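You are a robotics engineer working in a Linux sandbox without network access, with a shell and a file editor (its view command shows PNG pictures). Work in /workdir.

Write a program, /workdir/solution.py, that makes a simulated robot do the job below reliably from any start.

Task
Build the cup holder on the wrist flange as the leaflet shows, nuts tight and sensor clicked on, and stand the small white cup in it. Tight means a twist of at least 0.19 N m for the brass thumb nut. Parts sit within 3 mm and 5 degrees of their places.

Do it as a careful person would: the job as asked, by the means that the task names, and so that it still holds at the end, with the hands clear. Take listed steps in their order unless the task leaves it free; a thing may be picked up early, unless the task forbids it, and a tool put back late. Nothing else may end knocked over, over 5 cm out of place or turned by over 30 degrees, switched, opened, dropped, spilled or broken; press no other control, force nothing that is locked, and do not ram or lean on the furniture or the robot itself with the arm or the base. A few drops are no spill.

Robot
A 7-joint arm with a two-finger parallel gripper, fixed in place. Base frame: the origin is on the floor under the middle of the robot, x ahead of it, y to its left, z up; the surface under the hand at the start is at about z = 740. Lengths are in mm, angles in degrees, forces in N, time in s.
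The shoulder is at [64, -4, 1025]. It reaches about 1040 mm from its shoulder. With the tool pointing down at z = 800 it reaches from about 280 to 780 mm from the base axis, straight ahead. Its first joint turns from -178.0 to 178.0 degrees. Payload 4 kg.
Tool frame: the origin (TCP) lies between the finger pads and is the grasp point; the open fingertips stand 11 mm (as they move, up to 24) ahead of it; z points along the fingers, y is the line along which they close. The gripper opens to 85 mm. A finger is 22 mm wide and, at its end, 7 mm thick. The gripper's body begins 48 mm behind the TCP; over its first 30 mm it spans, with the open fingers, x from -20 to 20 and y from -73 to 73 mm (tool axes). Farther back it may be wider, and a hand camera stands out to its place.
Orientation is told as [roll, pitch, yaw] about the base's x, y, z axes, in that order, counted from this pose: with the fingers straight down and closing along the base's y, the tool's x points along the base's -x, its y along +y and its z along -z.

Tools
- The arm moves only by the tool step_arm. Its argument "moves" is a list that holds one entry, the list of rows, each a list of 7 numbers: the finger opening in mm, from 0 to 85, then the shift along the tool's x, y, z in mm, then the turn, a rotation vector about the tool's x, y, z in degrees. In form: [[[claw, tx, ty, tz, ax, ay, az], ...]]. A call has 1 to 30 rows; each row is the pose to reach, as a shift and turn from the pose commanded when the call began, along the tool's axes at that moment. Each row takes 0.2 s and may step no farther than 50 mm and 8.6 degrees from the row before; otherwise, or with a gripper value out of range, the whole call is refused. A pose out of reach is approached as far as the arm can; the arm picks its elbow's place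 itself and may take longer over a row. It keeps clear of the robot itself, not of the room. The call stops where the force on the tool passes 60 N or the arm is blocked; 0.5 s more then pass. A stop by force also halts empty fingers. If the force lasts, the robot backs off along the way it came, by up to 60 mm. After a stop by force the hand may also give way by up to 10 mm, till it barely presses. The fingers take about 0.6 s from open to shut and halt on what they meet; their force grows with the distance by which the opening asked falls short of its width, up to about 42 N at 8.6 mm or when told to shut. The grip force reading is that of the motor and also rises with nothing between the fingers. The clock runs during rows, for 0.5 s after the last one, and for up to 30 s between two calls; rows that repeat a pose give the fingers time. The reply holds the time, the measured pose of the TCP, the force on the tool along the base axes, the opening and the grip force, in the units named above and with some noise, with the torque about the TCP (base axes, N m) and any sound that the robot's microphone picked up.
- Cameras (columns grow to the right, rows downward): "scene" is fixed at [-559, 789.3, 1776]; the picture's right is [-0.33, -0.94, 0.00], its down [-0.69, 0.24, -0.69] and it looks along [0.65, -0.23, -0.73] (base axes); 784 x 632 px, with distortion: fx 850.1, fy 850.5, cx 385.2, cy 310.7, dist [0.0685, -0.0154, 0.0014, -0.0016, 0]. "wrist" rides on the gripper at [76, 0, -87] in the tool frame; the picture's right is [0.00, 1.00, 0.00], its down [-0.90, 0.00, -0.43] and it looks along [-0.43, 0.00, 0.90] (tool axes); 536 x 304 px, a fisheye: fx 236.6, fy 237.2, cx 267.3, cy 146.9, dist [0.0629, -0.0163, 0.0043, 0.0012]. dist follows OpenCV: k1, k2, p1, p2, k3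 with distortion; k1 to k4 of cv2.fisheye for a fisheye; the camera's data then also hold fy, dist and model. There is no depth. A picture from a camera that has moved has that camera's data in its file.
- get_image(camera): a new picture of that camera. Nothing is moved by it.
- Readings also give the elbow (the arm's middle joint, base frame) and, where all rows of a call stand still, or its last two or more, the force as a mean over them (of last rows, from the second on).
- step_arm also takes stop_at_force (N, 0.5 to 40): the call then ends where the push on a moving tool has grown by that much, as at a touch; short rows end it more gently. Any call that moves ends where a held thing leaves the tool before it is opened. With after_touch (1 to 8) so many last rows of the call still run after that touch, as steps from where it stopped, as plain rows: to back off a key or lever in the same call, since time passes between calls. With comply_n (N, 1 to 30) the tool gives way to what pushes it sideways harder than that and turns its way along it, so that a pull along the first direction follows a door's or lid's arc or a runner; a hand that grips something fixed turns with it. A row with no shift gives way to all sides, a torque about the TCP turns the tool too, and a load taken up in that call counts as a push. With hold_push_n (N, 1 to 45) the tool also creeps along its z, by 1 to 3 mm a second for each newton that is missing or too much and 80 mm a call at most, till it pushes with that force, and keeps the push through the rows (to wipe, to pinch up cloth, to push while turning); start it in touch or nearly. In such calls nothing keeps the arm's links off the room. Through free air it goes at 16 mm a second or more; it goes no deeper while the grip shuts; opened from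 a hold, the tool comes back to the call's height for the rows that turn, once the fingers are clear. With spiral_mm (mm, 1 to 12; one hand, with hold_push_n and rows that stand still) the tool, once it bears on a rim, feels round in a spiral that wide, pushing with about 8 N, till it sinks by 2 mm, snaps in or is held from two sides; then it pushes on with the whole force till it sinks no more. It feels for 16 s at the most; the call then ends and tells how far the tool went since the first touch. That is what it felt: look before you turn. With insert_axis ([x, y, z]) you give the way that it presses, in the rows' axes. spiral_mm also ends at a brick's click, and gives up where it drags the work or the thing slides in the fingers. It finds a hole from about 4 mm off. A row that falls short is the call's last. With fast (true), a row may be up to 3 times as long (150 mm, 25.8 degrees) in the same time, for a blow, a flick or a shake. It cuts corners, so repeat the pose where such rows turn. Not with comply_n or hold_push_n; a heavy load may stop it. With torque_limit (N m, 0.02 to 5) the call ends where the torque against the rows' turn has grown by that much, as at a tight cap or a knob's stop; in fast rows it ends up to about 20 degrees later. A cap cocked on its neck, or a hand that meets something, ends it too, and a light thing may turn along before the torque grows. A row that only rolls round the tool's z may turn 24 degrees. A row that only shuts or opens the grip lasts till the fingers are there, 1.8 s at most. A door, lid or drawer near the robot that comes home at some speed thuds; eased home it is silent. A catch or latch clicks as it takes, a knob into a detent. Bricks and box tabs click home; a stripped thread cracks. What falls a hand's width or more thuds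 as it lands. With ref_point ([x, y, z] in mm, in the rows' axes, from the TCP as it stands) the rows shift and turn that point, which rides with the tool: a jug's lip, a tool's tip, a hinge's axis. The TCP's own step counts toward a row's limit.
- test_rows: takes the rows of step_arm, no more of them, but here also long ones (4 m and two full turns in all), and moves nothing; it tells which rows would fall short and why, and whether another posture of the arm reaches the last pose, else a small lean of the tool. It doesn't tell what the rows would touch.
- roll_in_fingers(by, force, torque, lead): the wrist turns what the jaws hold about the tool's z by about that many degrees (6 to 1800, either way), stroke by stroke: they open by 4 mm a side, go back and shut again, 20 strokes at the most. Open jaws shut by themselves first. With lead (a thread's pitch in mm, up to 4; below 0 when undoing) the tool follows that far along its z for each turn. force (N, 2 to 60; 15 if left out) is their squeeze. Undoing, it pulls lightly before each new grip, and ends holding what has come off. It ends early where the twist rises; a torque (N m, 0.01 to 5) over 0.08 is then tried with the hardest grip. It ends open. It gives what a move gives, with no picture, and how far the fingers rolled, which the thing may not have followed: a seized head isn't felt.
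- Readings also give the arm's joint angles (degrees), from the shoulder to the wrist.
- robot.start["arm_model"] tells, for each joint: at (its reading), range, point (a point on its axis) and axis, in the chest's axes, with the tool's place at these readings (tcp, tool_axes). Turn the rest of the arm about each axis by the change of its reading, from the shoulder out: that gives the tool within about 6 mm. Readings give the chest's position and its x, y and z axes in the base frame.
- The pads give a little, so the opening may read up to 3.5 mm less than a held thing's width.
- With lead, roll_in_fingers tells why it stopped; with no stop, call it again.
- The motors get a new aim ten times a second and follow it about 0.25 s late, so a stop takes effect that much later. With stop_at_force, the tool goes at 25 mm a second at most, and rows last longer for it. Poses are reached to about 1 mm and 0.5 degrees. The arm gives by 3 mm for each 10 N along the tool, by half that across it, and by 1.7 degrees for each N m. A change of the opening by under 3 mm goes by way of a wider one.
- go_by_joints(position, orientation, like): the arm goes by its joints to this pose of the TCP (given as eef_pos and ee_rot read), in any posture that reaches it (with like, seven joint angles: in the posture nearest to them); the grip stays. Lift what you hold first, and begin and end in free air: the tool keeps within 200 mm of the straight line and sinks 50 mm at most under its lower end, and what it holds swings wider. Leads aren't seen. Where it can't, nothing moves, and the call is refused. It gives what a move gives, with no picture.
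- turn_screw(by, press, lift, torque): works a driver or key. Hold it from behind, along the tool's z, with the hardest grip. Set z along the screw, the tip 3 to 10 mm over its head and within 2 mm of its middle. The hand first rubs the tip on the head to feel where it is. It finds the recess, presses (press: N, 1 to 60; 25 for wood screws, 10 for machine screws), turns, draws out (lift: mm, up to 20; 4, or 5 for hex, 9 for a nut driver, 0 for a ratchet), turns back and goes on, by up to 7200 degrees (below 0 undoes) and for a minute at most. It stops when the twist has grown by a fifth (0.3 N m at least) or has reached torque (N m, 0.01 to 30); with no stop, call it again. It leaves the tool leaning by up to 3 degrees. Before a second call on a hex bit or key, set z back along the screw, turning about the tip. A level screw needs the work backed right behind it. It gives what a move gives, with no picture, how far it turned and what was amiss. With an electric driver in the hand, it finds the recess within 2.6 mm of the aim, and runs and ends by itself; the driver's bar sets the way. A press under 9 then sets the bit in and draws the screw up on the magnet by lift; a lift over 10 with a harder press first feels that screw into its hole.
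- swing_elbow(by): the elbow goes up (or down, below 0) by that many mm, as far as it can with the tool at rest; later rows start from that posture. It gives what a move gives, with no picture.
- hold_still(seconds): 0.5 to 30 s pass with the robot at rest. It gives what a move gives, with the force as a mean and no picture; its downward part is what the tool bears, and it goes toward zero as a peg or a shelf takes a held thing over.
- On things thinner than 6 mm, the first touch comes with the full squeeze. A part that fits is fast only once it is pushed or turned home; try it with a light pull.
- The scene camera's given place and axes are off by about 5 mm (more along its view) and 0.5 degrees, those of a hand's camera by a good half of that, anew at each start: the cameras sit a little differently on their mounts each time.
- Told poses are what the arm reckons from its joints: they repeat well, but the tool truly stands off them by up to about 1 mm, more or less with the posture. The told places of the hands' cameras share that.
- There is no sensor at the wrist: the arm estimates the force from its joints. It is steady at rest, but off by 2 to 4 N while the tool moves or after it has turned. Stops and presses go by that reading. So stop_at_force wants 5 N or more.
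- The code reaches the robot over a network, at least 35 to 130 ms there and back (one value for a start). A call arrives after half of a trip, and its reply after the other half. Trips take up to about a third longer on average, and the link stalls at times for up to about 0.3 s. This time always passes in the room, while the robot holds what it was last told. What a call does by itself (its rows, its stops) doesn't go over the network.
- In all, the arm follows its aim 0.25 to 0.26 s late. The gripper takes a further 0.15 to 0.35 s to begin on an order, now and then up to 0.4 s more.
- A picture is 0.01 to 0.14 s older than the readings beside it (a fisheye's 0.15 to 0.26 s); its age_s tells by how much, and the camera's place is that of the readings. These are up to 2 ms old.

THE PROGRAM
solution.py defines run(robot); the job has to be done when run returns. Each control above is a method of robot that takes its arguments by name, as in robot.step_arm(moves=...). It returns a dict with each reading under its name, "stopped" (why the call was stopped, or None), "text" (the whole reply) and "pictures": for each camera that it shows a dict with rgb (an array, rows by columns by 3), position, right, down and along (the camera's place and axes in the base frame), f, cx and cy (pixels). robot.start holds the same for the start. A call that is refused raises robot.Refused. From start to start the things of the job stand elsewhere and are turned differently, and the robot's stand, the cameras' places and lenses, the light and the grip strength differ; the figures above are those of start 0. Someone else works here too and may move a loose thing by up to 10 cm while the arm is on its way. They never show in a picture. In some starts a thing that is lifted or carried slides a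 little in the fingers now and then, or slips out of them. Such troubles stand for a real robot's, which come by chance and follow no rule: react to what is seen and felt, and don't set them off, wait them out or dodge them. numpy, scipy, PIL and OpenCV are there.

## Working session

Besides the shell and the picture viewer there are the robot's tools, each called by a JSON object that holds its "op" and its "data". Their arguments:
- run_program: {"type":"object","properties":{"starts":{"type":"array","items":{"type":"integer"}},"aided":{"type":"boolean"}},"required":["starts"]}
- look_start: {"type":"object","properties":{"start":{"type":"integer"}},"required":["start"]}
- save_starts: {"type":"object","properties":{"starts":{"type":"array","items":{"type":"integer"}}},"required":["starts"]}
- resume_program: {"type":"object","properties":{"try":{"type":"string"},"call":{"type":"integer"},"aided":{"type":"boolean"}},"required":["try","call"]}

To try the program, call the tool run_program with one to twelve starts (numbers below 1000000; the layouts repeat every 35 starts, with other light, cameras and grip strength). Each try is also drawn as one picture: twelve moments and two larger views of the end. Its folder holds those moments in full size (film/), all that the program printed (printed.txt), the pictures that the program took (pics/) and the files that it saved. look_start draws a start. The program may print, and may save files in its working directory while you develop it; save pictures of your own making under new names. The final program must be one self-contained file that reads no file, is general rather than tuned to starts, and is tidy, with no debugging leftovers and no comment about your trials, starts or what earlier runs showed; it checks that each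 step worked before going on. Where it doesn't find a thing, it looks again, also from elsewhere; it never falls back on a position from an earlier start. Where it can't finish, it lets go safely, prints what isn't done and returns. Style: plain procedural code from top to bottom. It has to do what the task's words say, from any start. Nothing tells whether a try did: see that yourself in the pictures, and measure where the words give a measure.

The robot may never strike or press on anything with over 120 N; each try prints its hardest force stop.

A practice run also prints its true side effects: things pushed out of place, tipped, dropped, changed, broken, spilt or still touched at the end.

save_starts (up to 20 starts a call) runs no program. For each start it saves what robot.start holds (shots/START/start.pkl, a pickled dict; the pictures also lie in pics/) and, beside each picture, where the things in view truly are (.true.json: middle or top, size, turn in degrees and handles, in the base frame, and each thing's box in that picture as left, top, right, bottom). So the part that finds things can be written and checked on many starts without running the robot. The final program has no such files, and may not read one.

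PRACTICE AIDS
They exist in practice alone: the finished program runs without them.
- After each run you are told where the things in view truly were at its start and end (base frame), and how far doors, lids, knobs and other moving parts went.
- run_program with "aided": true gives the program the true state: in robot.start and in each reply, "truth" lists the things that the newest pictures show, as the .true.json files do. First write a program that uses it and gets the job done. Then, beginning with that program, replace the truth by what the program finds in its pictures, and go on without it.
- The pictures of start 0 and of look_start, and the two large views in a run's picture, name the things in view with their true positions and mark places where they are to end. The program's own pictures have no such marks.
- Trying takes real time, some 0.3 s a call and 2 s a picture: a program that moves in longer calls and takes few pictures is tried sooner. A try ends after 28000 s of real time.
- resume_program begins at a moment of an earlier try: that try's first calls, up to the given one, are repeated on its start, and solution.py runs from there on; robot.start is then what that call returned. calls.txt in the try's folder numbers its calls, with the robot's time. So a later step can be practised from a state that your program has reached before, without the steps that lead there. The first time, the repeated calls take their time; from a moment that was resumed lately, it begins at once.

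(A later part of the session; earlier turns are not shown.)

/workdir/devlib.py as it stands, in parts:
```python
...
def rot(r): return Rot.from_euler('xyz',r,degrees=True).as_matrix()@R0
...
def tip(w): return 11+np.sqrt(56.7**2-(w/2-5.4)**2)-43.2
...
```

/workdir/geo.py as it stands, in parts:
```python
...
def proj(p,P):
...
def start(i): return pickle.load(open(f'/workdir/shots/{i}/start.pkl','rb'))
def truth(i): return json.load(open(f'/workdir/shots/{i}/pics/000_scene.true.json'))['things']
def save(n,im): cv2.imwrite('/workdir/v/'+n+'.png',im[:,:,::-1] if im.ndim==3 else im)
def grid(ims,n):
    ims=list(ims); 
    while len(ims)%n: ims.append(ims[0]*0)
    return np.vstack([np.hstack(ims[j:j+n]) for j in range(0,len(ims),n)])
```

```bash
cd /workdir; ls; cat geo.py; cat efit.py; cat devlib.py
```

```text
body.py
devlib.py
efit.py
geo.py
mont.py
par0.pkl
pics
runs
shots
solution.py
start0
t1.py
t2.py
t3.py
v
import numpy as np, cv2, pickle, json
from scipy.spatial.transform import Rotation as Rot
R0=np.diag([-1.,1,-1])
def axes(p):
    M=np.array([p['right'],p['down'],p['along']],float).T
    u,_,v=np.linalg.svd(M); return u@v
def proj(p,P):
    c=(np.asarray(P,float)-p['position'])@axes(p)
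    d=p['dist']
    if p['model']=='fisheye':
        r=np.hypot(c[...,0],c[...,1])+1e-12; t=np.arctan2(r,c[...,2]); t2=t*t
        s=t*(1+t2*(d[0]+t2*(d[1]+t2*(d[2]+t2*d[3]))))/r
        x,y=c[...,0]*s,c[...,1]*s
    else:
        a,b=c[...,0]/c[...,2],c[...,1]/c[...,2]; r2=a*a+b*b
        k=1+r2*(d[0]+r2*(d[1]+r2*d[4]))
        x=a*k+2*d[2]*a*b+d[3]*(r2+2*a*a); y=b*k+d[2]*(r2+2*b*b)+2*d[3]*a*b
    return np.stack([p['f']*x+p['cx'],p['fy']*y+p['cy']],-1)
def rays(p,uv):
    uv=np.asarray(uv,float).reshape(-1,1,2)
    K=np.array([[p['f'],0,p['cx']],[0,p['fy'],p['cy']],[0,0,1]])
    n=(cv2.fisheye.undistortPoints(uv,K,np.array(p['dist'],float)) if p['model']=='fisheye' else cv2.undistortPoints(uv,K,np.array(p['dist'],float))).reshape(-1,2)
    r=np.c_[n,np.ones(len(n))]@axes(p).T
    return r/np.linalg.norm(r,axis=1)[:,None]
def onz(p,uv,z):
    r=rays(p,uv); return p['position']+r*((z-p['position'][2])/r[:,2])[:,None]
def tri(ps,uvs):
    A=0;b=0
    for p,uv in zip(ps,uvs):
        r=rays(p,uv)[0]; M=np.eye(3)-np.outer(r,r); A=A+M; b=b+M@p['position']
    return np.linalg.solve(A,b)
def ortho(p,c,half,res,z,yaw=0):
    n=int(2*half/res); g=(np.arange(n)-(n-1)/2)*res
    X,Y=np.meshgrid(g,-g); a=np.radians(yaw)
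    P=np.stack([c[0]+X*np.cos(a)-Y*np.sin(a),c[1]+X*np.sin(a)+Y*np.cos(a),0*X+z],-1)
    uv=proj(p,P).astype(np.float32)
    return cv2.remap(p['rgb'],uv[...,0],uv[...,1],cv2.INTER_CUBIC)
def start(i): return pickle.load(open(f'/workdir/shots/{i}/start.pkl','rb'))
def truth(i): return json.load(open(f'/workdir/shots/{i}/pics/000_scene.true.json'))['things']
def save(n,im): cv2.imwrite('/workdir/v/'+n+'.png',im[:,:,::-1] if im.ndim==3 else im)
def grid(ims,n):
    ims=list(ims); 
    while len(ims)%n: ims.append(ims[0]*0)
    return np.vstack([np.hstack(ims[j:j+n]) for j in range(0,len(ims),n)])
from geo import *
from scipy.optimize import least_squares
from scipy.ndimage import map_coordinates
def circ(x,y,z,r,n=48,a0=0,a1=360):
    a=np.radians(np.linspace(a0,a1,n,endpoint=False))
    return np.c_[x+r*np.cos(a),y+r*np.sin(a),z+0*a,-np.sin(a),np.cos(a),0*a]
def seg(p,q,n=12):
    p,q=np.array(p,float),np.array(q,float); t=(np.arange(n)+.5)/n
    return np.c_[p+np.outer(t,q-p),np.tile((q-p)/np.linalg.norm(q-p),(n,1))]
def rect(x0,x1,y0,y1,z,c=4,n=14):
    return np.vstack([seg((x0+c,y0,z),(x1-c,y0,z),n),seg((x1,y0+c,z),(x1,y1-c,z),n),seg((x1-c,y1,z),(x0+c,y1,z),n),seg((x0,y1-c,z),(x0,y0+c,z),n)])
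def place(C,x,y,yaw,z=0):
    R=Rot.from_euler('z',yaw,degrees=True).as_matrix()
    return np.c_[C[:,:3]@R.T+[x,y,z],C[:,3:]@R.T]
def fix(p,he):
    A=axes(p); q=dict(p); q['position']=p['position']+A@he[:3]
    A=A@Rot.from_rotvec(he[3:],degrees=True).as_matrix(); q['right'],q['down'],q['along']=A.T
    return q
def edges(p,C,reach):
    uv=proj(p,C[:,:3]); t=proj(p,C[:,:3]+.1*C[:,3:])-uv; t/=np.linalg.norm(t,axis=1)[:,None]+1e-9; n=np.c_[t[:,1],-t[:,0]]
    s=np.arange(-reach-1,reach+1.01,.25)
    im=p['rgb'].astype(np.float32); prof=0
    for k in (-1,0,1):
        q=(uv[:,None]+k*t[:,None]+s[None,:,None]*n[:,None]).astype(np.float32)
        prof=prof+cv2.remap(im,q[...,0],q[...,1],cv2.INTER_CUBIC)/3
    g=np.linalg.norm(prof[:,6:]-prof[:,:-6],axis=2); s=s[3:-3]
    pk=(g[:,1:-1]>=g[:,:-2])&(g[:,1:-1]>g[:,2:])
    i=np.argmax(g[:,1:-1]*pk*np.exp(-.5*(s[1:-1]/reach)**2),1)+1; j=np.arange(len(i))
    a,b,c=g[j,i-1],g[j,i],g[j,i+1]; off=s[i]+.25*np.clip(.5*(a-c)/(a-2*b+c-1e-9),-1,1)
    h,w=im.shape[:2]
    ok=pk.any(1)&(uv[:,0]>3)&(uv[:,0]<w-4)&(uv[:,1]>3)&(uv[:,1]<h-4)
    return uv+off[:,None]*n,n,np.clip((b-8)/30,0,1)*ok
def fit(par,free,views,reaches=(8,6,4,3,2,1.5,1.5),show=None):
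    par=dict(par)
    def he(P): return np.array([P['h%d'%i] for i in range(6)])
    for reach in reaches:
        obs=[edges(fix(p,he(par)),m(par,p),reach) for p,m in views]
        def res(x):
            P=dict(par); P.update(zip(free,x))
            return np.concatenate([((proj(fix(p,he(P)),m(P,p)[:,:3])-o[0])*o[1]).sum(1)*np.sqrt(o[2]) for (p,m),o in zip(views,obs)]+[1e-3*(x-np.array([par[k] for k in free]))])
        r=least_squares(res,[par[k] for k in free],loss='cauchy',f_scale=reach/4,max_nfev=8)
        par.update(zip(free,r.x))
    print('med',np.median(np.abs(r.fun[r.fun!=0])),{k:round(float(par[k]),2) for k in free})
    if show:
        ims=[]
        for p,m in views:
            uv=proj(fix(p,he(par)),m(par,p)[:,:3]); c=np.median(uv,0); w=max(np.ptp(uv,axis=0).max()*.6,20); k=240/w
            M=np.array([[k,0,240-k*c[0]],[0,k,240-k*c[1]]]); im=cv2.warpAffine(p['rgb'],M,(480,480),flags=cv2.INTER_CUBIC)
            for u in uv@M[:,:2].T+M[:,2]: cv2.circle(im,(int(u[0]*16),int(u[1]*16)),16,(255,0,0),-1,cv2.LINE_AA,4)
            ims.append(im)
        save(show,grid(ims,4))
    return par
import numpy as np, pickle, time
from scipy.spatial.transform import Rotation as Rot
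R0=np.diag([-1.,1,-1])
def rot(r): return Rot.from_euler('xyz',r,degrees=True).as_matrix()@R0
S={}; log=[]
def init(robot,g=85):
    S.update(robot=robot,r=robot.start,g=g)
def show(tag,r):
    S['r']=r
    extra=[l for l in r['text'].split('\n') if l.split(':')[0] not in ('time_s','eef_pos','ee_rot','wrist_force','wrist_torque','width','gripper_force','joint angles','elbow','chest position','chest axes',"joints allow a turn about the tool's z of")]
    print(tag,r['time_s'],r['eef_pos'],r['ee_rot'],'F',r['wrist_force'],'T',r['wrist_torque'],'w',r['width'],r['gripper_force'],'j7',r['joint angles'][6],extra)
def step(rows,tag='',**k):
    r=S['robot'].step_arm(moves=[[list(map(float,x)) for x in rows]],**k); show(tag,r); return r
def go(p,yaw,tilt=0,g=None,v=35,tag='go',**k):
    if g is not None: S['g']=g
    r=S['r']; R=rot(r['ee_rot']); d=R.T@(np.array(p,float)-r['eef_pos']); w=Rot.from_matrix(R.T@rot([0,tilt,yaw])).as_rotvec(degrees=True)
    n=int(max(np.linalg.norm(d)/v,np.linalg.norm(w)/8))+1
    return step([[S['g'],*(d*k/n),*(w*k/n)] for k in range(1,n+1)],tag,**k)
def fine(p,yaw,tilt=0,n=3):
    go(p,yaw,tilt)
    for i in range(n):
        if np.linalg.norm(np.array(p)-S['r']['eef_pos'])<.25: break
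        go(p,yaw,tilt,tag=' fine')
def grip(g,n=3):
    S['g']=g; return step([[g,0,0,0,0,0,0]]*n,'grip')
def up(d,v=30):
    n=int(abs(d)/v)+1; u=rot(S['r']['ee_rot']).T@[0,0,d]
    return step([[S['g'],*(u*k/n),0,0,0] for k in range(1,n+1)],'up')
def pic(name,cam='wrist'):
    r=S['robot'].hold_still(seconds=.5); S['r']=r
    q=S['robot'].get_image(camera=cam)
    log.append((name,r['eef_pos'],r['ee_rot'],q['pictures'][cam],q.get('truth'),r['width'],r['joint angles']))
    pickle.dump(log,open('log.pkl','wb'))
    return q
def where(n,k=0):
    t=[t for t in pic('s','scene')['truth']+pic('w')['truth'] if n in t['name']][k]
    print('TRUTH',t); return np.array(t['centre'][:2]),t['yaw']
def U(a): return np.array([np.cos(np.radians(a)),np.sin(np.radians(a))])
def tip(w): return 11+np.sqrt(56.7**2-(w/2-5.4)**2)-43.2
C=np.array([417.4,502.2])
```

View /workdir/start0/pics/000_scene.png

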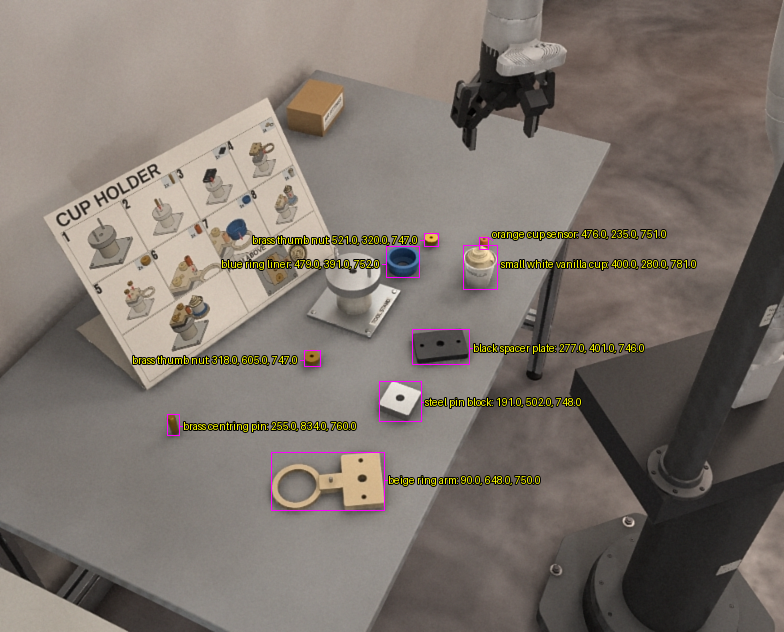

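```bash
cd /workdir; cat body.py; cat > t4.py <<'E'
from geo import *
for s in (36,44):
    L=pickle.load(open(f'runs/011_start{s}/log.pkl','rb'))
    save(f'sw{s}',grid([l[3]['rgb'] for l in L],3))
for i in range(35):
    s=start(i); t=truth(i)
    print(i,s['eef_pos'],s['ee_rot'],[round(j) for j in s['joint angles']],' '.join('%s:%d,%d'%(x['name'].split()[-1][:3],np.hypot(*x['centre'][:2]),np.degrees(np.arctan2(x['centre'][1],x['centre'][0]))) for x in t))
E
python t4.py
```

```text
def run(robot):
    init(robot); print(time.time())
    s=robot.start['pictures']['scene']; c=s['position']+s['along']*(740-s['position'][2])/s['along'][2]
    a0=np.degrees(np.arctan2(c[1],c[0])); p=robot.start['eef_pos']; a=np.degrees(np.arctan2(p[1],p[0])); print(c,a0,a)
    A=a0+np.arange(-60,61,15)
    if a>a0: A=A[::-1]
    for b in np.linspace(a,A[0],4)[1:-1]: go([*(500*U(b)),1070],b-90,12)
    for b in A:
        go([*(540*U(b)),1060],b-90,12); pic('o')
    print(time.time())
0 [355.5, 291.8, 1076.3] [0.0, 0.0, 0.0] [42, 14, -3, 84, 1, 82, 135] pin:872,72 pla:487,55 arm:654,82 lin:618,39 cup:488,34 nut:683,62 nut:611,31 sen:530,26 blo:537,69
1 [416.1, 196.3, 1098.7] [0.0, 0.0, 0.0] [-1, 17, -42, 81, 11, 86, 140] pin:362,46 pla:588,73 arm:729,87 lin:442,33 cup:644,50 nut:511,94 nut:582,63 sen:427,67
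2 [456.9, 52.6, 1044.7] [-0.2, -0.1, 0.0] [-38, 27, -70, 90, 26, 81, 146] pin:398,25 pla:700,57 arm:663,73 lin:455,61 cup:610,42 nut:551,32 nut:673,24 sen:455,38
3 [80.3, 428.4, 1047.1] [0.0, 0.0, 0.0] [87, 17, 0, 86, 0, 77, 93] pin:636,90 pla:725,101 arm:747,83 lin:430,68 cup:702,59 nut:541,48 nut:521,24 sen:542,75 blo:537,88
4 [21.5, 375.7, 1133.1] [0.1, 0.0, 0.0] [95, 9, -1, 81, 0, 90, 84] pin:574,64 pla:661,78 arm:775,71 lin:555,58 cup:528,36 nut:645,42 nut:725,42 sen:507,25 blo:559,73
5 [-42.9, 373.9, 1129.7] [0.1, 0.0, 0.0] [84, 12, -28, 79, 6, 90, 69] pin:645,80 pla:634,62 arm:829,78 lin:683,41 cup:652,12 nut:481,17 nut:469,53 sen:601,34 blo:492,71
6 [106.0, 360.8, 1117.9] [0.0, 0.0, 0.0] [82, 7, 0, 86, 0, 87, 98] pin:549,69 pla:630,82 arm:810,68 lin:528,31 cup:731,31 nut:441,35 nut:472,11 sen:641,59 blo:492,71
7 [412.0, 202.4, 1112.8] [0.1, 0.0, 0.0] [13, 14, -23, 79, 5, 88, 145] pin:603,81 pla:562,65 arm:739,71 lin:479,21 cup:591,37 nut:696,51 nut:632,54 sen:580,31
8 [412.1, 204.0, 1102.6] [0.0, 0.0, 0.1] [0, 17, -41, 80, 11, 87, 139] pin:628,14 pla:658,50 arm:811,34 lin:392,7 cup:587,3 nut:318,5 nut:470,29 sen:586,-16 blo:466,43
9 [438.3, 321.8, 1054.1] [0.0, -0.1, 0.0] [39, 26, -2, 71, 1, 83, 139] pin:659,80 pla:542,80 arm:638,66 lin:406,23 cup:610,36 nut:421,51 nut:655,49 sen:379,67 lea:819,51
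10 [393.2, 238.3, 1123.6] [0.1, 0.0, -0.1] [28, 14, -11, 77, 2, 90, 142] pin:541,82 pla:584,68 arm:810,82 lin:619,41 cup:724,35 nut:484,46 nut:666,90 sen:567,61
11 [-28.6, 375.6, 1113.0] [0.0, 0.0, 0.0] [89, 11, -18, 83, 3, 87, 73] pin:662,60 pla:535,95 arm:825,87 lin:503,69 cup:421,42 nut:472,54 nut:430,79 sen:708,28 blo:504,84
12 [-68.4, 369.8, 1077.7] [0.0, 0.1, -0.1] [74, 16, -46, 87, 12, 82, 59] pin:431,72 pla:575,77 arm:660,59 lin:703,36 cup:635,27 nut:447,13 nut:466,75 sen:633,39 blo:471,66
13 [130.1, 353.6, 1096.5] [0.1, 0.0, -0.1] [78, 6, 0, 90, 0, 83, 101] pin:710,85 pla:575,83 arm:709,73 lin:663,30 cup:589,45 nut:541,65 nut:412,53 sen:538,20 blo:516,76
14 [71.1, 436.1, 1101.7] [0.0, 0.1, 0.0] [94, 17, 8, 76, -2, 87, 94] pin:429,60 pla:616,72 arm:726,68 lin:687,45 cup:466,46 nut:438,36 nut:568,63 sen:518,59 blo:516,76
15 [-88.8, 365.5, 1096.2] [0.0, 0.1, 0.0] [70, 20, -59, 83, 17, 86, 51] pin:572,83 pla:806,66 arm:777,81 lin:577,31 cup:691,28 nut:748,54 nut:621,65 sen:615,79
16 [275.9, 367.7, 1050.6] [0.0, 0.1, -0.2] [58, 17, -2, 86, 1, 78, 120] pin:783,71 pla:526,89 arm:641,65 lin:425,25 cup:550,26 nut:468,53 nut:500,10 sen:486,32 blo:447,74 lea:850,52
17 [328.7, 331.6, 1108.0] [0.0, 0.0, 0.0] [51, 16, 0, 77, 0, 88, 129] pin:629,77 pla:551,84 arm:702,63 lin:404,42 cup:585,33 nut:590,61 nut:647,19 sen:581,42 blo:447,74 lea:797,36
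18 [247.8, 282.1, 1132.0] [0.1, 0.1, -0.1] [56, 3, 0, 87, 0, 89, 124] pin:664,74 pla:666,85 arm:649,64 lin:502,27 cup:594,38 nut:622,77 nut:582,19 sen:672,31 blo:492,71
19 [429.7, -36.7, 1090.4] [0.0, 0.0, -0.1] [116, -38, 79, 91, 37, 96, 145] pin:607,37 pla:547,58 arm:727,68 lin:502,17 cup:705,30 nut:606,26 nut:699,15 sen:559,36
20 [404.6, 189.2, 1120.2] [0.0, 0.0, 0.0] [12, 12, -22, 80, 4, 89, 147] pin:753,58 pla:620,67 arm:833,79 lin:499,49 cup:487,19 nut:570,80 nut:654,39 sen:548,25
21 [203.2, 412.7, 1059.7] [0.0, 0.0, 0.0] [69, 18, -2, 83, 1, 80, 109] pin:642,73 pla:694,90 arm:856,82 lin:593,36 cup:471,52 nut:708,71 nut:618,67 sen:505,27 blo:613,82
22 [457.2, 256.0, 1033.7] [0.0, 0.0, 0.0] [21, 24, -18, 79, 8, 78, 141] pin:681,80 pla:463,77 arm:837,90 lin:351,43 cup:591,53 nut:522,46 nut:690,56 sen:726,65
23 [-46.7, 457.8, 1039.6] [0.0, 0.0, -0.1] [93, 24, -15, 79, 6, 78, 72] pin:546,64 pla:654,87 arm:779,68 lin:496,43 cup:429,29 nut:599,38 nut:665,34 sen:657,64 blo:492,71
24 [130.6, 352.4, 1107.0] [-0.1, 0.0, 0.0] [78, 6, -1, 88, 0, 85, 101] pin:814,74 pla:780,92 arm:641,69 lin:447,69 cup:410,38 nut:609,80 nut:508,41 sen:632,40 blo:504,84
25 [142.9, 437.2, 1063.0] [0.0, 0.0, 0.0] [78, 19, -1, 81, 0, 81, 101] pin:378,56 pla:729,79 arm:673,62 lin:399,33 cup:525,36 nut:582,90 nut:692,36 sen:600,19 blo:447,74
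26 [134.0, 439.9, 1072.6] [0.0, 0.0, 0.0] [83, 18, 5, 79, -2, 82, 101] pin:432,26 pla:541,88 arm:784,70 lin:388,47 cup:600,19 nut:613,38 nut:581,28 sen:454,9 blo:425,68
27 [-117.1, 444.3, 1049.2] [0.2, 0.0, 0.2] [90, 28, -36, 75, 16, 82, 55] pin:639,47 pla:520,67 arm:874,82 lin:504,46 cup:468,34 nut:740,64 nut:678,78 sen:543,54 blo:543,81
28 [260.8, 377.5, 1031.7] [0.0, 0.0, 0.1] [60, 17, -3, 88, 1, 74, 117] pin:682,77 pla:641,85 arm:809,73 lin:539,65 cup:615,46 nut:582,53 nut:689,37 sen:732,54 blo:559,73
29 [445.7, 102.0, 1069.2] [0.0, 0.0, 0.0] [-19, 18, -46, 87, 13, 81, 152] pin:339,30 pla:662,85 arm:596,67 lin:581,39 cup:414,13 nut:373,78 nut:543,23 sen:573,28
30 [422.1, 182.5, 1062.1] [0.0, 0.0, 0.0] [-5, 18, -43, 87, 12, 80, 141] pin:830,73 pla:538,74 arm:664,59 lin:670,17 cup:784,16 nut:472,28 nut:541,18 sen:637,35
31 [297.6, 350.5, 1061.8] [0.1, 0.0, 0.0] [55, 16, 0, 85, 0, 79, 124] pin:580,29 pla:770,22 arm:709,40 lin:827,8 cup:838,-2 nut:704,5 nut:592,11 sen:689,27 blo:475,22
32 [-39.9, 374.2, 1047.2] [0.1, -0.1, -0.2] [83, 13, -28, 93, 6, 75, 68] pin:670,85 pla:671,64 arm:777,76 lin:583,20 cup:753,35 nut:485,60 nut:512,49 sen:594,48 blo:559,73
33 [69.7, 369.6, 1127.0] [0.0, 0.0, 0.0] [88, 8, 0, 83, 0, 89, 92] pin:399,54 pla:621,86 arm:750,76 lin:667,32 cup:728,55 nut:546,29 nut:620,41 sen:521,20 blo:516,76
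34 [354.6, 293.1, 1041.8] [0.0, 0.0, 0.0] [39, 16, -8, 89, 2, 75, 133] pin:618,72 pla:682,62 arm:827,68 lin:501,48 cup:585,34 nut:583,54 nut:692,73 sen:719,44 blo:582,67
```

View /workdir/v/sw36.png

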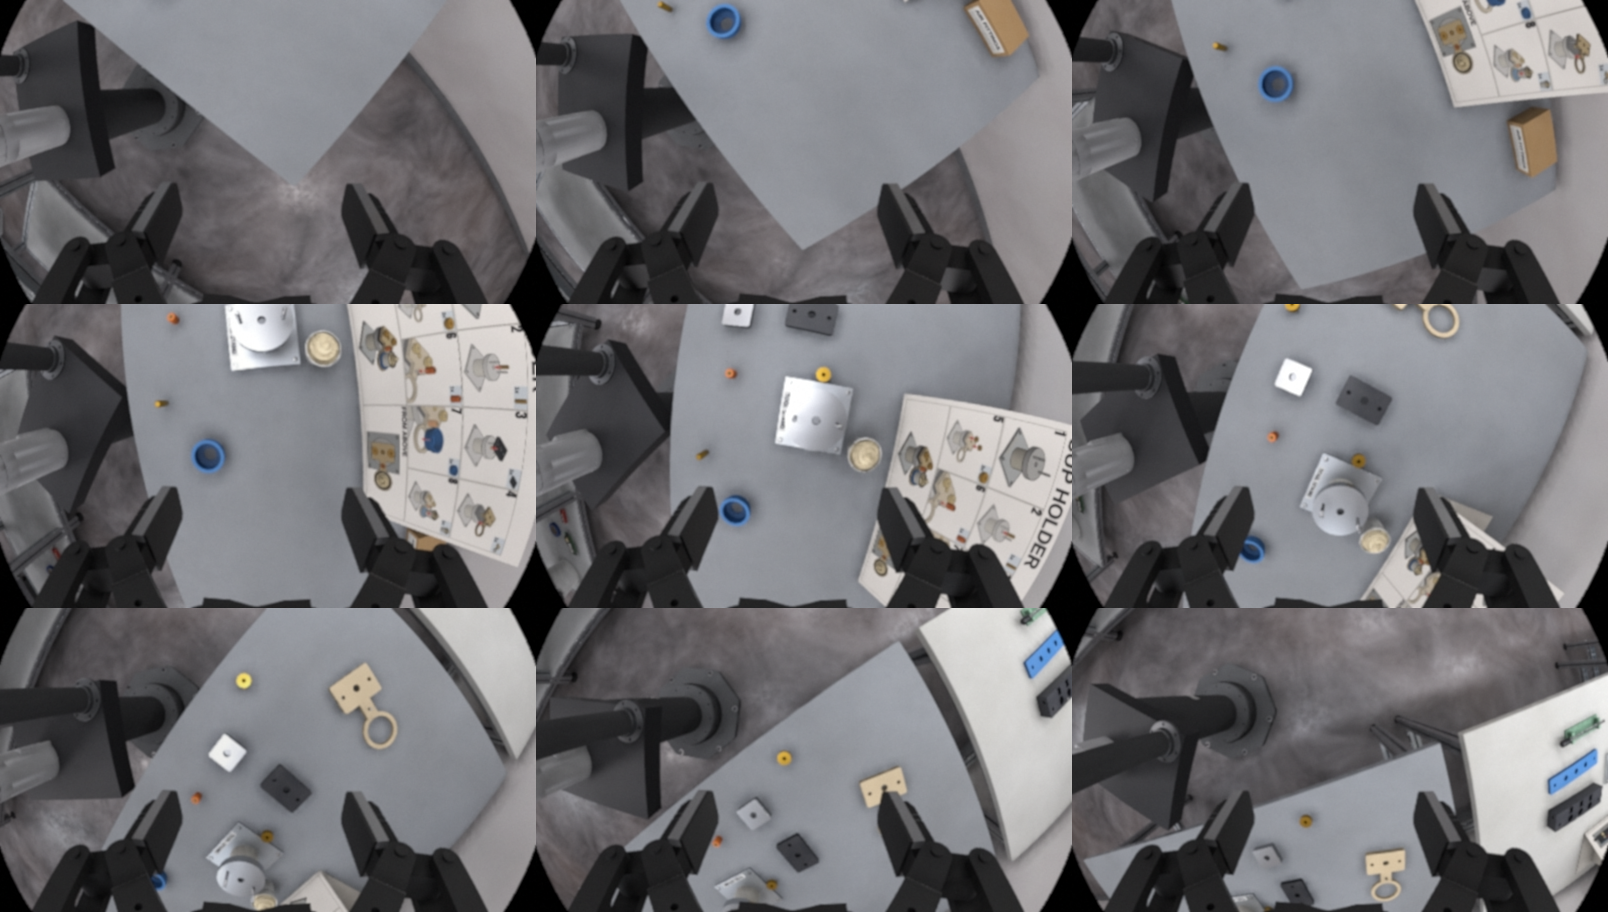

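```bash
cd /workdir; cat > t4.py <<'E'
from geo import *
ims=[]
for s in (37,38,43,44,47,49,54,57,63,65,66):
    L=pickle.load(open(f'runs/011_start{s}/log.pkl','rb'))
    k=4
    im=L[k][3]['rgb'].copy(); cv2.putText(im,str(s),(5,20),0,.7,(255,255,0),2)
    ims.append(im)
save('sw',grid(ims,3))
E
python t4.py
```

```text
(no output)
```

View /workdir/v/sw.png

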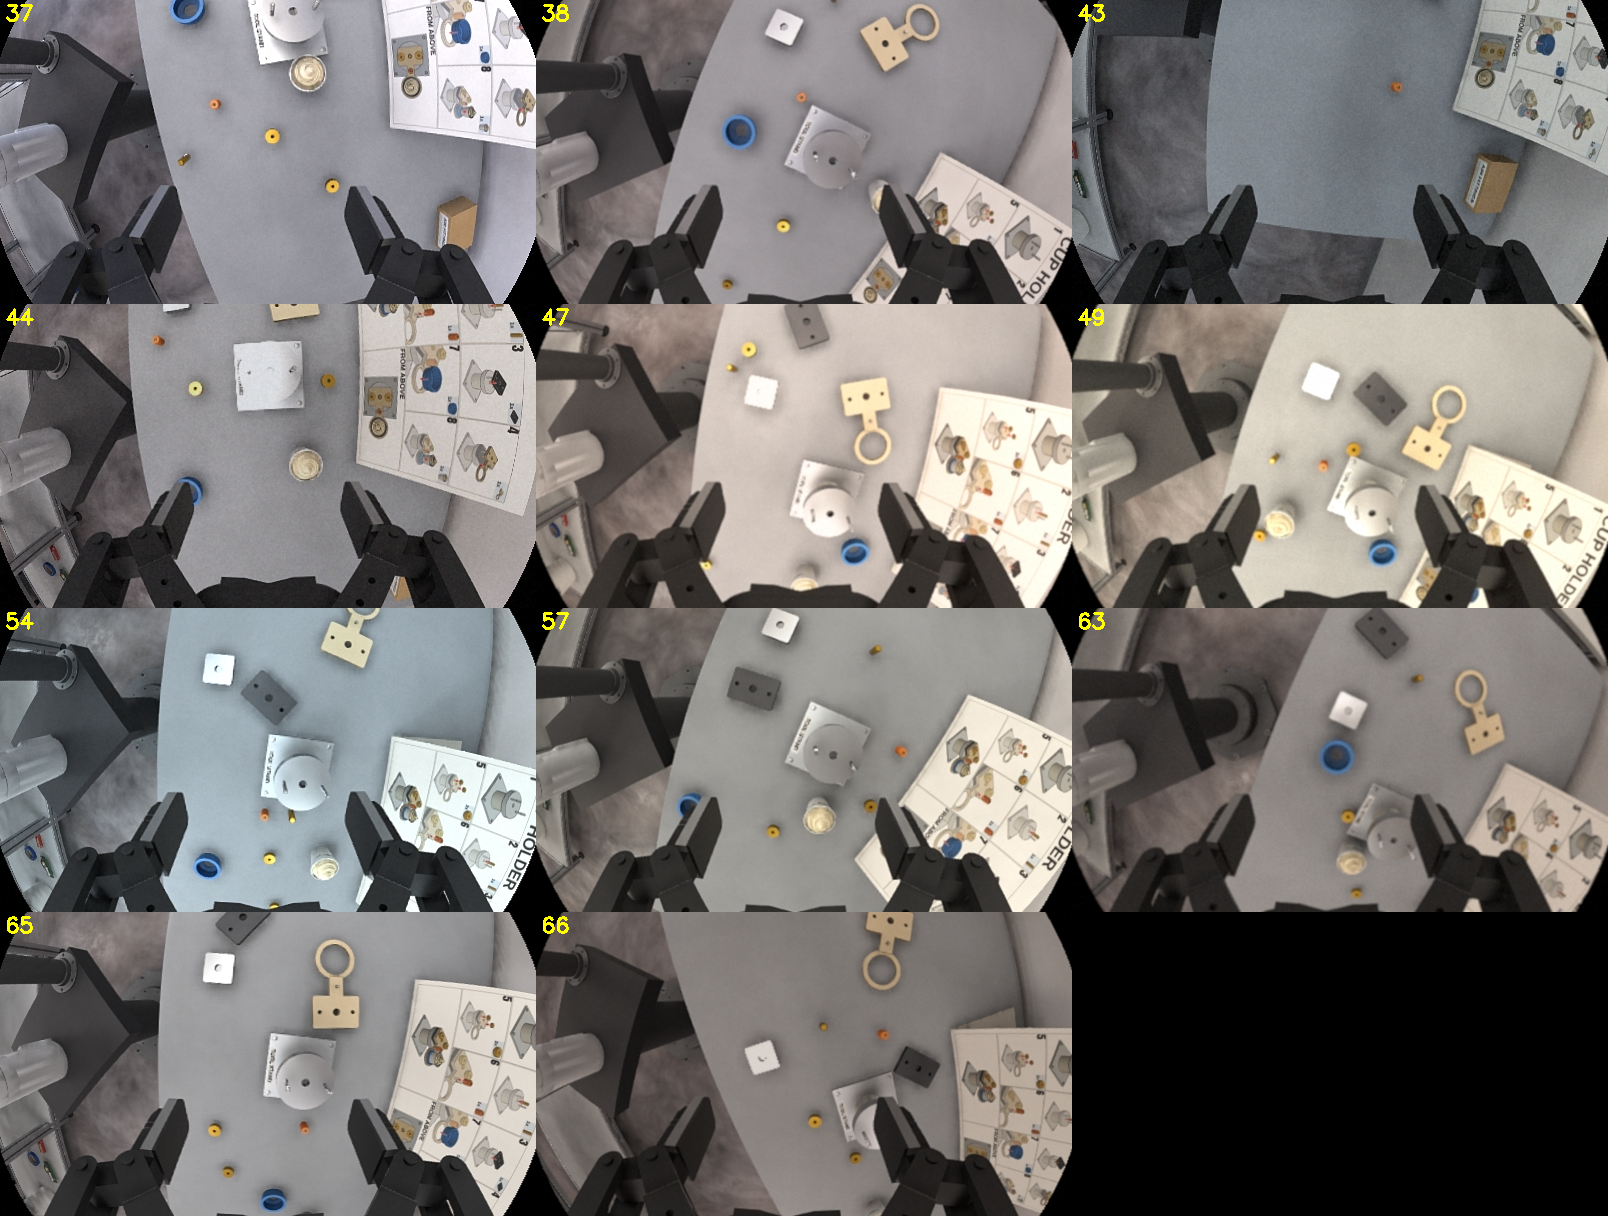

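```bash
cd /workdir; cat > t5.py <<'E'
from geo import *
from devlib import rot,tip
L=pickle.load(open('runs/005_start0/log.pkl','rb'))+pickle.load(open('runs/006_start0/log.pkl','rb'))
S=[l for l in L if l[3]['model']!='fisheye']
for l in S: print(l[0],l[1],l[2],l[5])
print(start(0)['arm_model'])
E
python t5.py; ls runs; grep -rh -A6 -i "test" runs/*/printed.txt | head -40
```

```text
F85 [249.6, 649.8, 850.5] [0.2, -0.1, -45.0] 85.2
F60 [249.6, 649.8, 850.5] [0.2, -0.1, -45.0] 60.0
F40 [249.6, 649.8, 850.5] [0.2, -0.1, -45.0] 40.0
F25 [249.6, 649.8, 850.5] [0.2, -0.1, -45.0] 25.2
F12 [249.6, 649.8, 850.5] [0.2, -0.1, -45.0] 12.0
F0 [249.6, 649.8, 850.5] [0.2, -0.1, -45.0] 0.0
s [255.0, 799.3, 901.8] [0.2, 25.3, -106.8] 40.4
s [218.2, 684.4, 842.0] [0.1, 25.0, -106.9] 40.4
s [416.0, 499.3, 925.1] [-0.9, 1.7, -134.8] 30.4
s [416.0, 499.3, 925.2] [-0.9, 1.7, -134.8] 30.4
s [276.7, 400.6, 899.8] [-0.1, 0.1, -101.0] 75.2
s [414.5, 501.3, 909.2] [-0.2, 0.7, -134.0] 74.8
s [414.5, 501.3, 909.3] [-0.2, 0.7, -134.0] 74.8
s [443.1, 470.4, 922.0] [-0.5, 1.5, -44.1] 50.0
{'at': [41.98, 14.45, -3.28, 84.09, 0.82, 81.48, 134.71], 'range': [[-175.0, 175.0], [-126.0, 126.0], [-175.0, 175.0], [2.0, 145.0], [-175.0, 175.0], [-117.0, 117.0], [-175.0, 175.0]], 'point': [[60.0, 0.0, -128.4], [63.6, -4.0, 0.0], [106.9, 26.4, 203.7], [141.4, 66.0, 407.5], [281.9, 217.0, 376.7], [355.5, 291.5, 361.1], [355.4, 291.7, 193.6]], 'axis': [[0.0, 0.0, 1.0], [-0.6689, 0.7434, 0.0], [-0.1855, -0.1669, -0.9684], [-0.709, 0.7051, 0.0143], [-0.6959, -0.7027, 0.1482], [-0.7105, 0.7037, 0.0002], [0.0001, -0.0002, 1.0]], 'slides': [False, False, False, False, False, False, False], 'tcp': [355.4, 291.7, 51.6], 'tool_axes': [[-1.0, 0.0003, 0.0001], [0.0003, 1.0, 0.0002], [-0.0001, 0.0002, -1.0]]}
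003_start1
004_start0
005_start0
006_start0
007_start0
008_start0
009_start0
010_start0
011_start36
011_start37
011_start38
011_start43
011_start44
011_start47
011_start49
011_start54
011_start57
011_start63
011_start65
011_start66
```

```bash
cd /workdir; cat > t5.py <<'E'
from geo import *
from devlib import rot,tip
import itertools
L=pickle.load(open('runs/005_start0/log.pkl','rb'))+pickle.load(open('runs/006_start0/log.pkl','rb'))
S=[l for l in L if l[3]['model']!='fisheye']
s0=start(0)
S=[S[0],S[5],S[6],S[8],S[10],('x',s0['eef_pos'],s0['ee_rot'],s0['pictures']['scene'],None,85)]
def boxes(w):
    t=tip(w)
    B=[]
    for s in(-1,1):
        B+=[(-11,11,s*w/2,s*(w/2+8),t-37,t),(-14,14,s*w/2,s*(w/2+31),t-58,t-37)]
    B+=[(-20,20,-max(w/2+31,66),max(w/2+31,66),-95,t-58),(-40,40,-45,45,-150,-62),(40,100,-45,45,-125,-80)]
    return B
ims=[]
for l in S:
    p=l[3]; R=rot(l[2]); c=proj(p,np.array(l[1])+R@[0,0,-80]); k=2.4
    M=np.array([[k,0,240-k*c[0]],[0,k,240-k*c[1]]]); im=cv2.warpAffine(p['rgb'],M,(480,480),flags=cv2.INTER_CUBIC)
    im=(255*(im/255.)**.6).astype(np.uint8)
    for b in boxes(l[5]):
        V=np.array(list(itertools.product(b[:2],b[2:4],b[4:])),float); uv=proj(p,V@R.T+l[1])@M[:,:2].T+M[:,2]
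        for i in range(8):
            for j in (1,2,4):
                if not i&j: cv2.line(im,tuple(uv[i].astype(int)),tuple(uv[i|j].astype(int)),(255,0,0),1)
    ims.append(im)
save('hand',grid(ims,3))
E
python t5.py
```

```text
(no output)
```

View /workdir/v/hand.png

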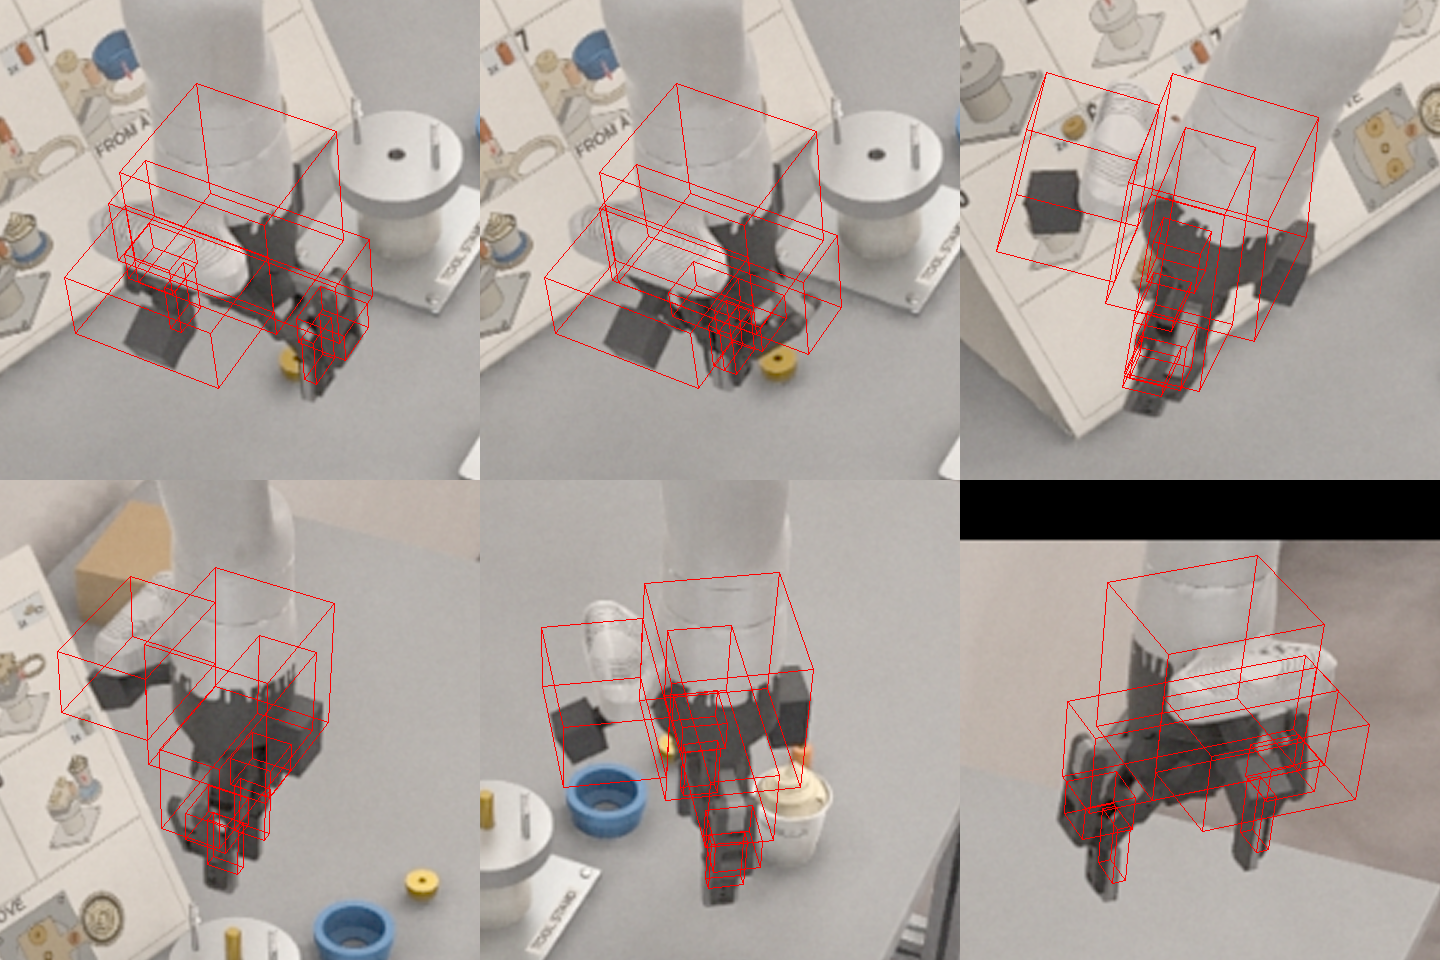

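```bash
cd /workdir; cat > t6.py <<'E'
from geo import *
ST=(36,37,38,43,44,47,49,54,57,63,65,66)
L=pickle.load(open(f'runs/011_start36/log.pkl','rb'))
print(L[4][4][0])
for x in truth(0): print(x)
rows=[]
for s in ST:
    L=pickle.load(open(f'runs/011_start{s}/log.pkl','rb'))
    row=[]
    for nm in ('pin','nut','sensor'):
        c=[]
        for l in L:
            for t in l[4]:
                if t['name'].endswith(nm):
                    p=l[3]; uv=proj(p,t['centre'])
                    if 20<uv[1]<200 and 60<uv[0]<476:
                        M=np.array([[3,0,45-3*uv[0]],[0,3,45-3*uv[1]]]); c.append(cv2.warpAffine(p['rgb'],M,(90,90),flags=cv2.INTER_CUBIC))
        n=8 if nm=='nut' else 4
        row+=(c+[np.zeros((90,90,3),np.uint8)]*n)[:n]
    rows.append(np.hstack(row))
save('small',np.vstack(rows))
E
python t6.py
```

```text
{'name': 'brass centring pin', 'centre': [248.0, 264.0, 760.0], 'size': [12.0, 12.0, 40.0], 'yaw': 103.0, 'tilt': 0, 'foot_top_z': [740.0, 780.0]}
{'name': 'brass centring pin', 'centre': [255.0, 834.0, 760.0], 'size': [12.0, 12.0, 40.0], 'yaw': -40.0, 'tilt': 0, 'foot_top_z': [740.0, 780.0], 'box': [167, 414, 179, 435]}
{'name': 'black spacer plate', 'centre': [277.0, 401.0, 746.0], 'size': [56.0, 84.0, 12.0], 'yaw': 169.0, 'tilt': 0, 'foot_top_z': [740.0, 752.0], 'box': [412, 329, 469, 364]}
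{'name': 'beige ring arm', 'centre': [90.0, 648.0, 750.0], 'size': [155.0, 84.0, 20.0], 'yaw': 76.0, 'tilt': 0, 'foot_top_z': [740.0, 759.0], 'box': [271, 452, 384, 510]}
{'name': 'blue ring liner', 'centre': [479.0, 391.0, 752.0], 'size': [60.0, 60.0, 24.0], 'yaw': -124.0, 'tilt': 0, 'foot_top_z': [740.0, 764.0], 'box': [386, 246, 419, 277]}
{'name': 'small white vanilla cup', 'centre': [400.0, 280.0, 781.0], 'size': [57.0, 57.0, 81.0], 'yaw': -135.0, 'tilt': 0, 'foot_top_z': [740.0, 821.0], 'box': [463, 245, 497, 289]}
{'name': 'brass thumb nut', 'centre': [318.0, 605.0, 747.0], 'size': [25.0, 25.0, 15.0], 'yaw': -83.0, 'tilt': 0, 'foot_top_z': [740.0, 755.0], 'box': [304, 350, 320, 366]}
{'name': 'brass thumb nut', 'centre': [521.0, 320.0, 747.0], 'size': [25.0, 25.0, 15.0], 'yaw': -49.0, 'tilt': 0, 'foot_top_z': [740.0, 755.0], 'box': [424, 233, 438, 246]}
{'name': 'orange cup sensor', 'centre': [476.0, 235.0, 751.0], 'size': [16.0, 16.0, 23.0], 'yaw': -175.0, 'tilt': 0, 'foot_top_z': [740.0, 763.0], 'box': [479, 237, 488, 249]}
{'name': 'steel pin block', 'centre': [191.0, 502.0, 748.0], 'size': [50.0, 50.0, 16.0], 'yaw': -45.0, 'tilt': 0, 'foot_top_z': [740.0, 756.0], 'box': [379, 381, 421, 421]}
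```

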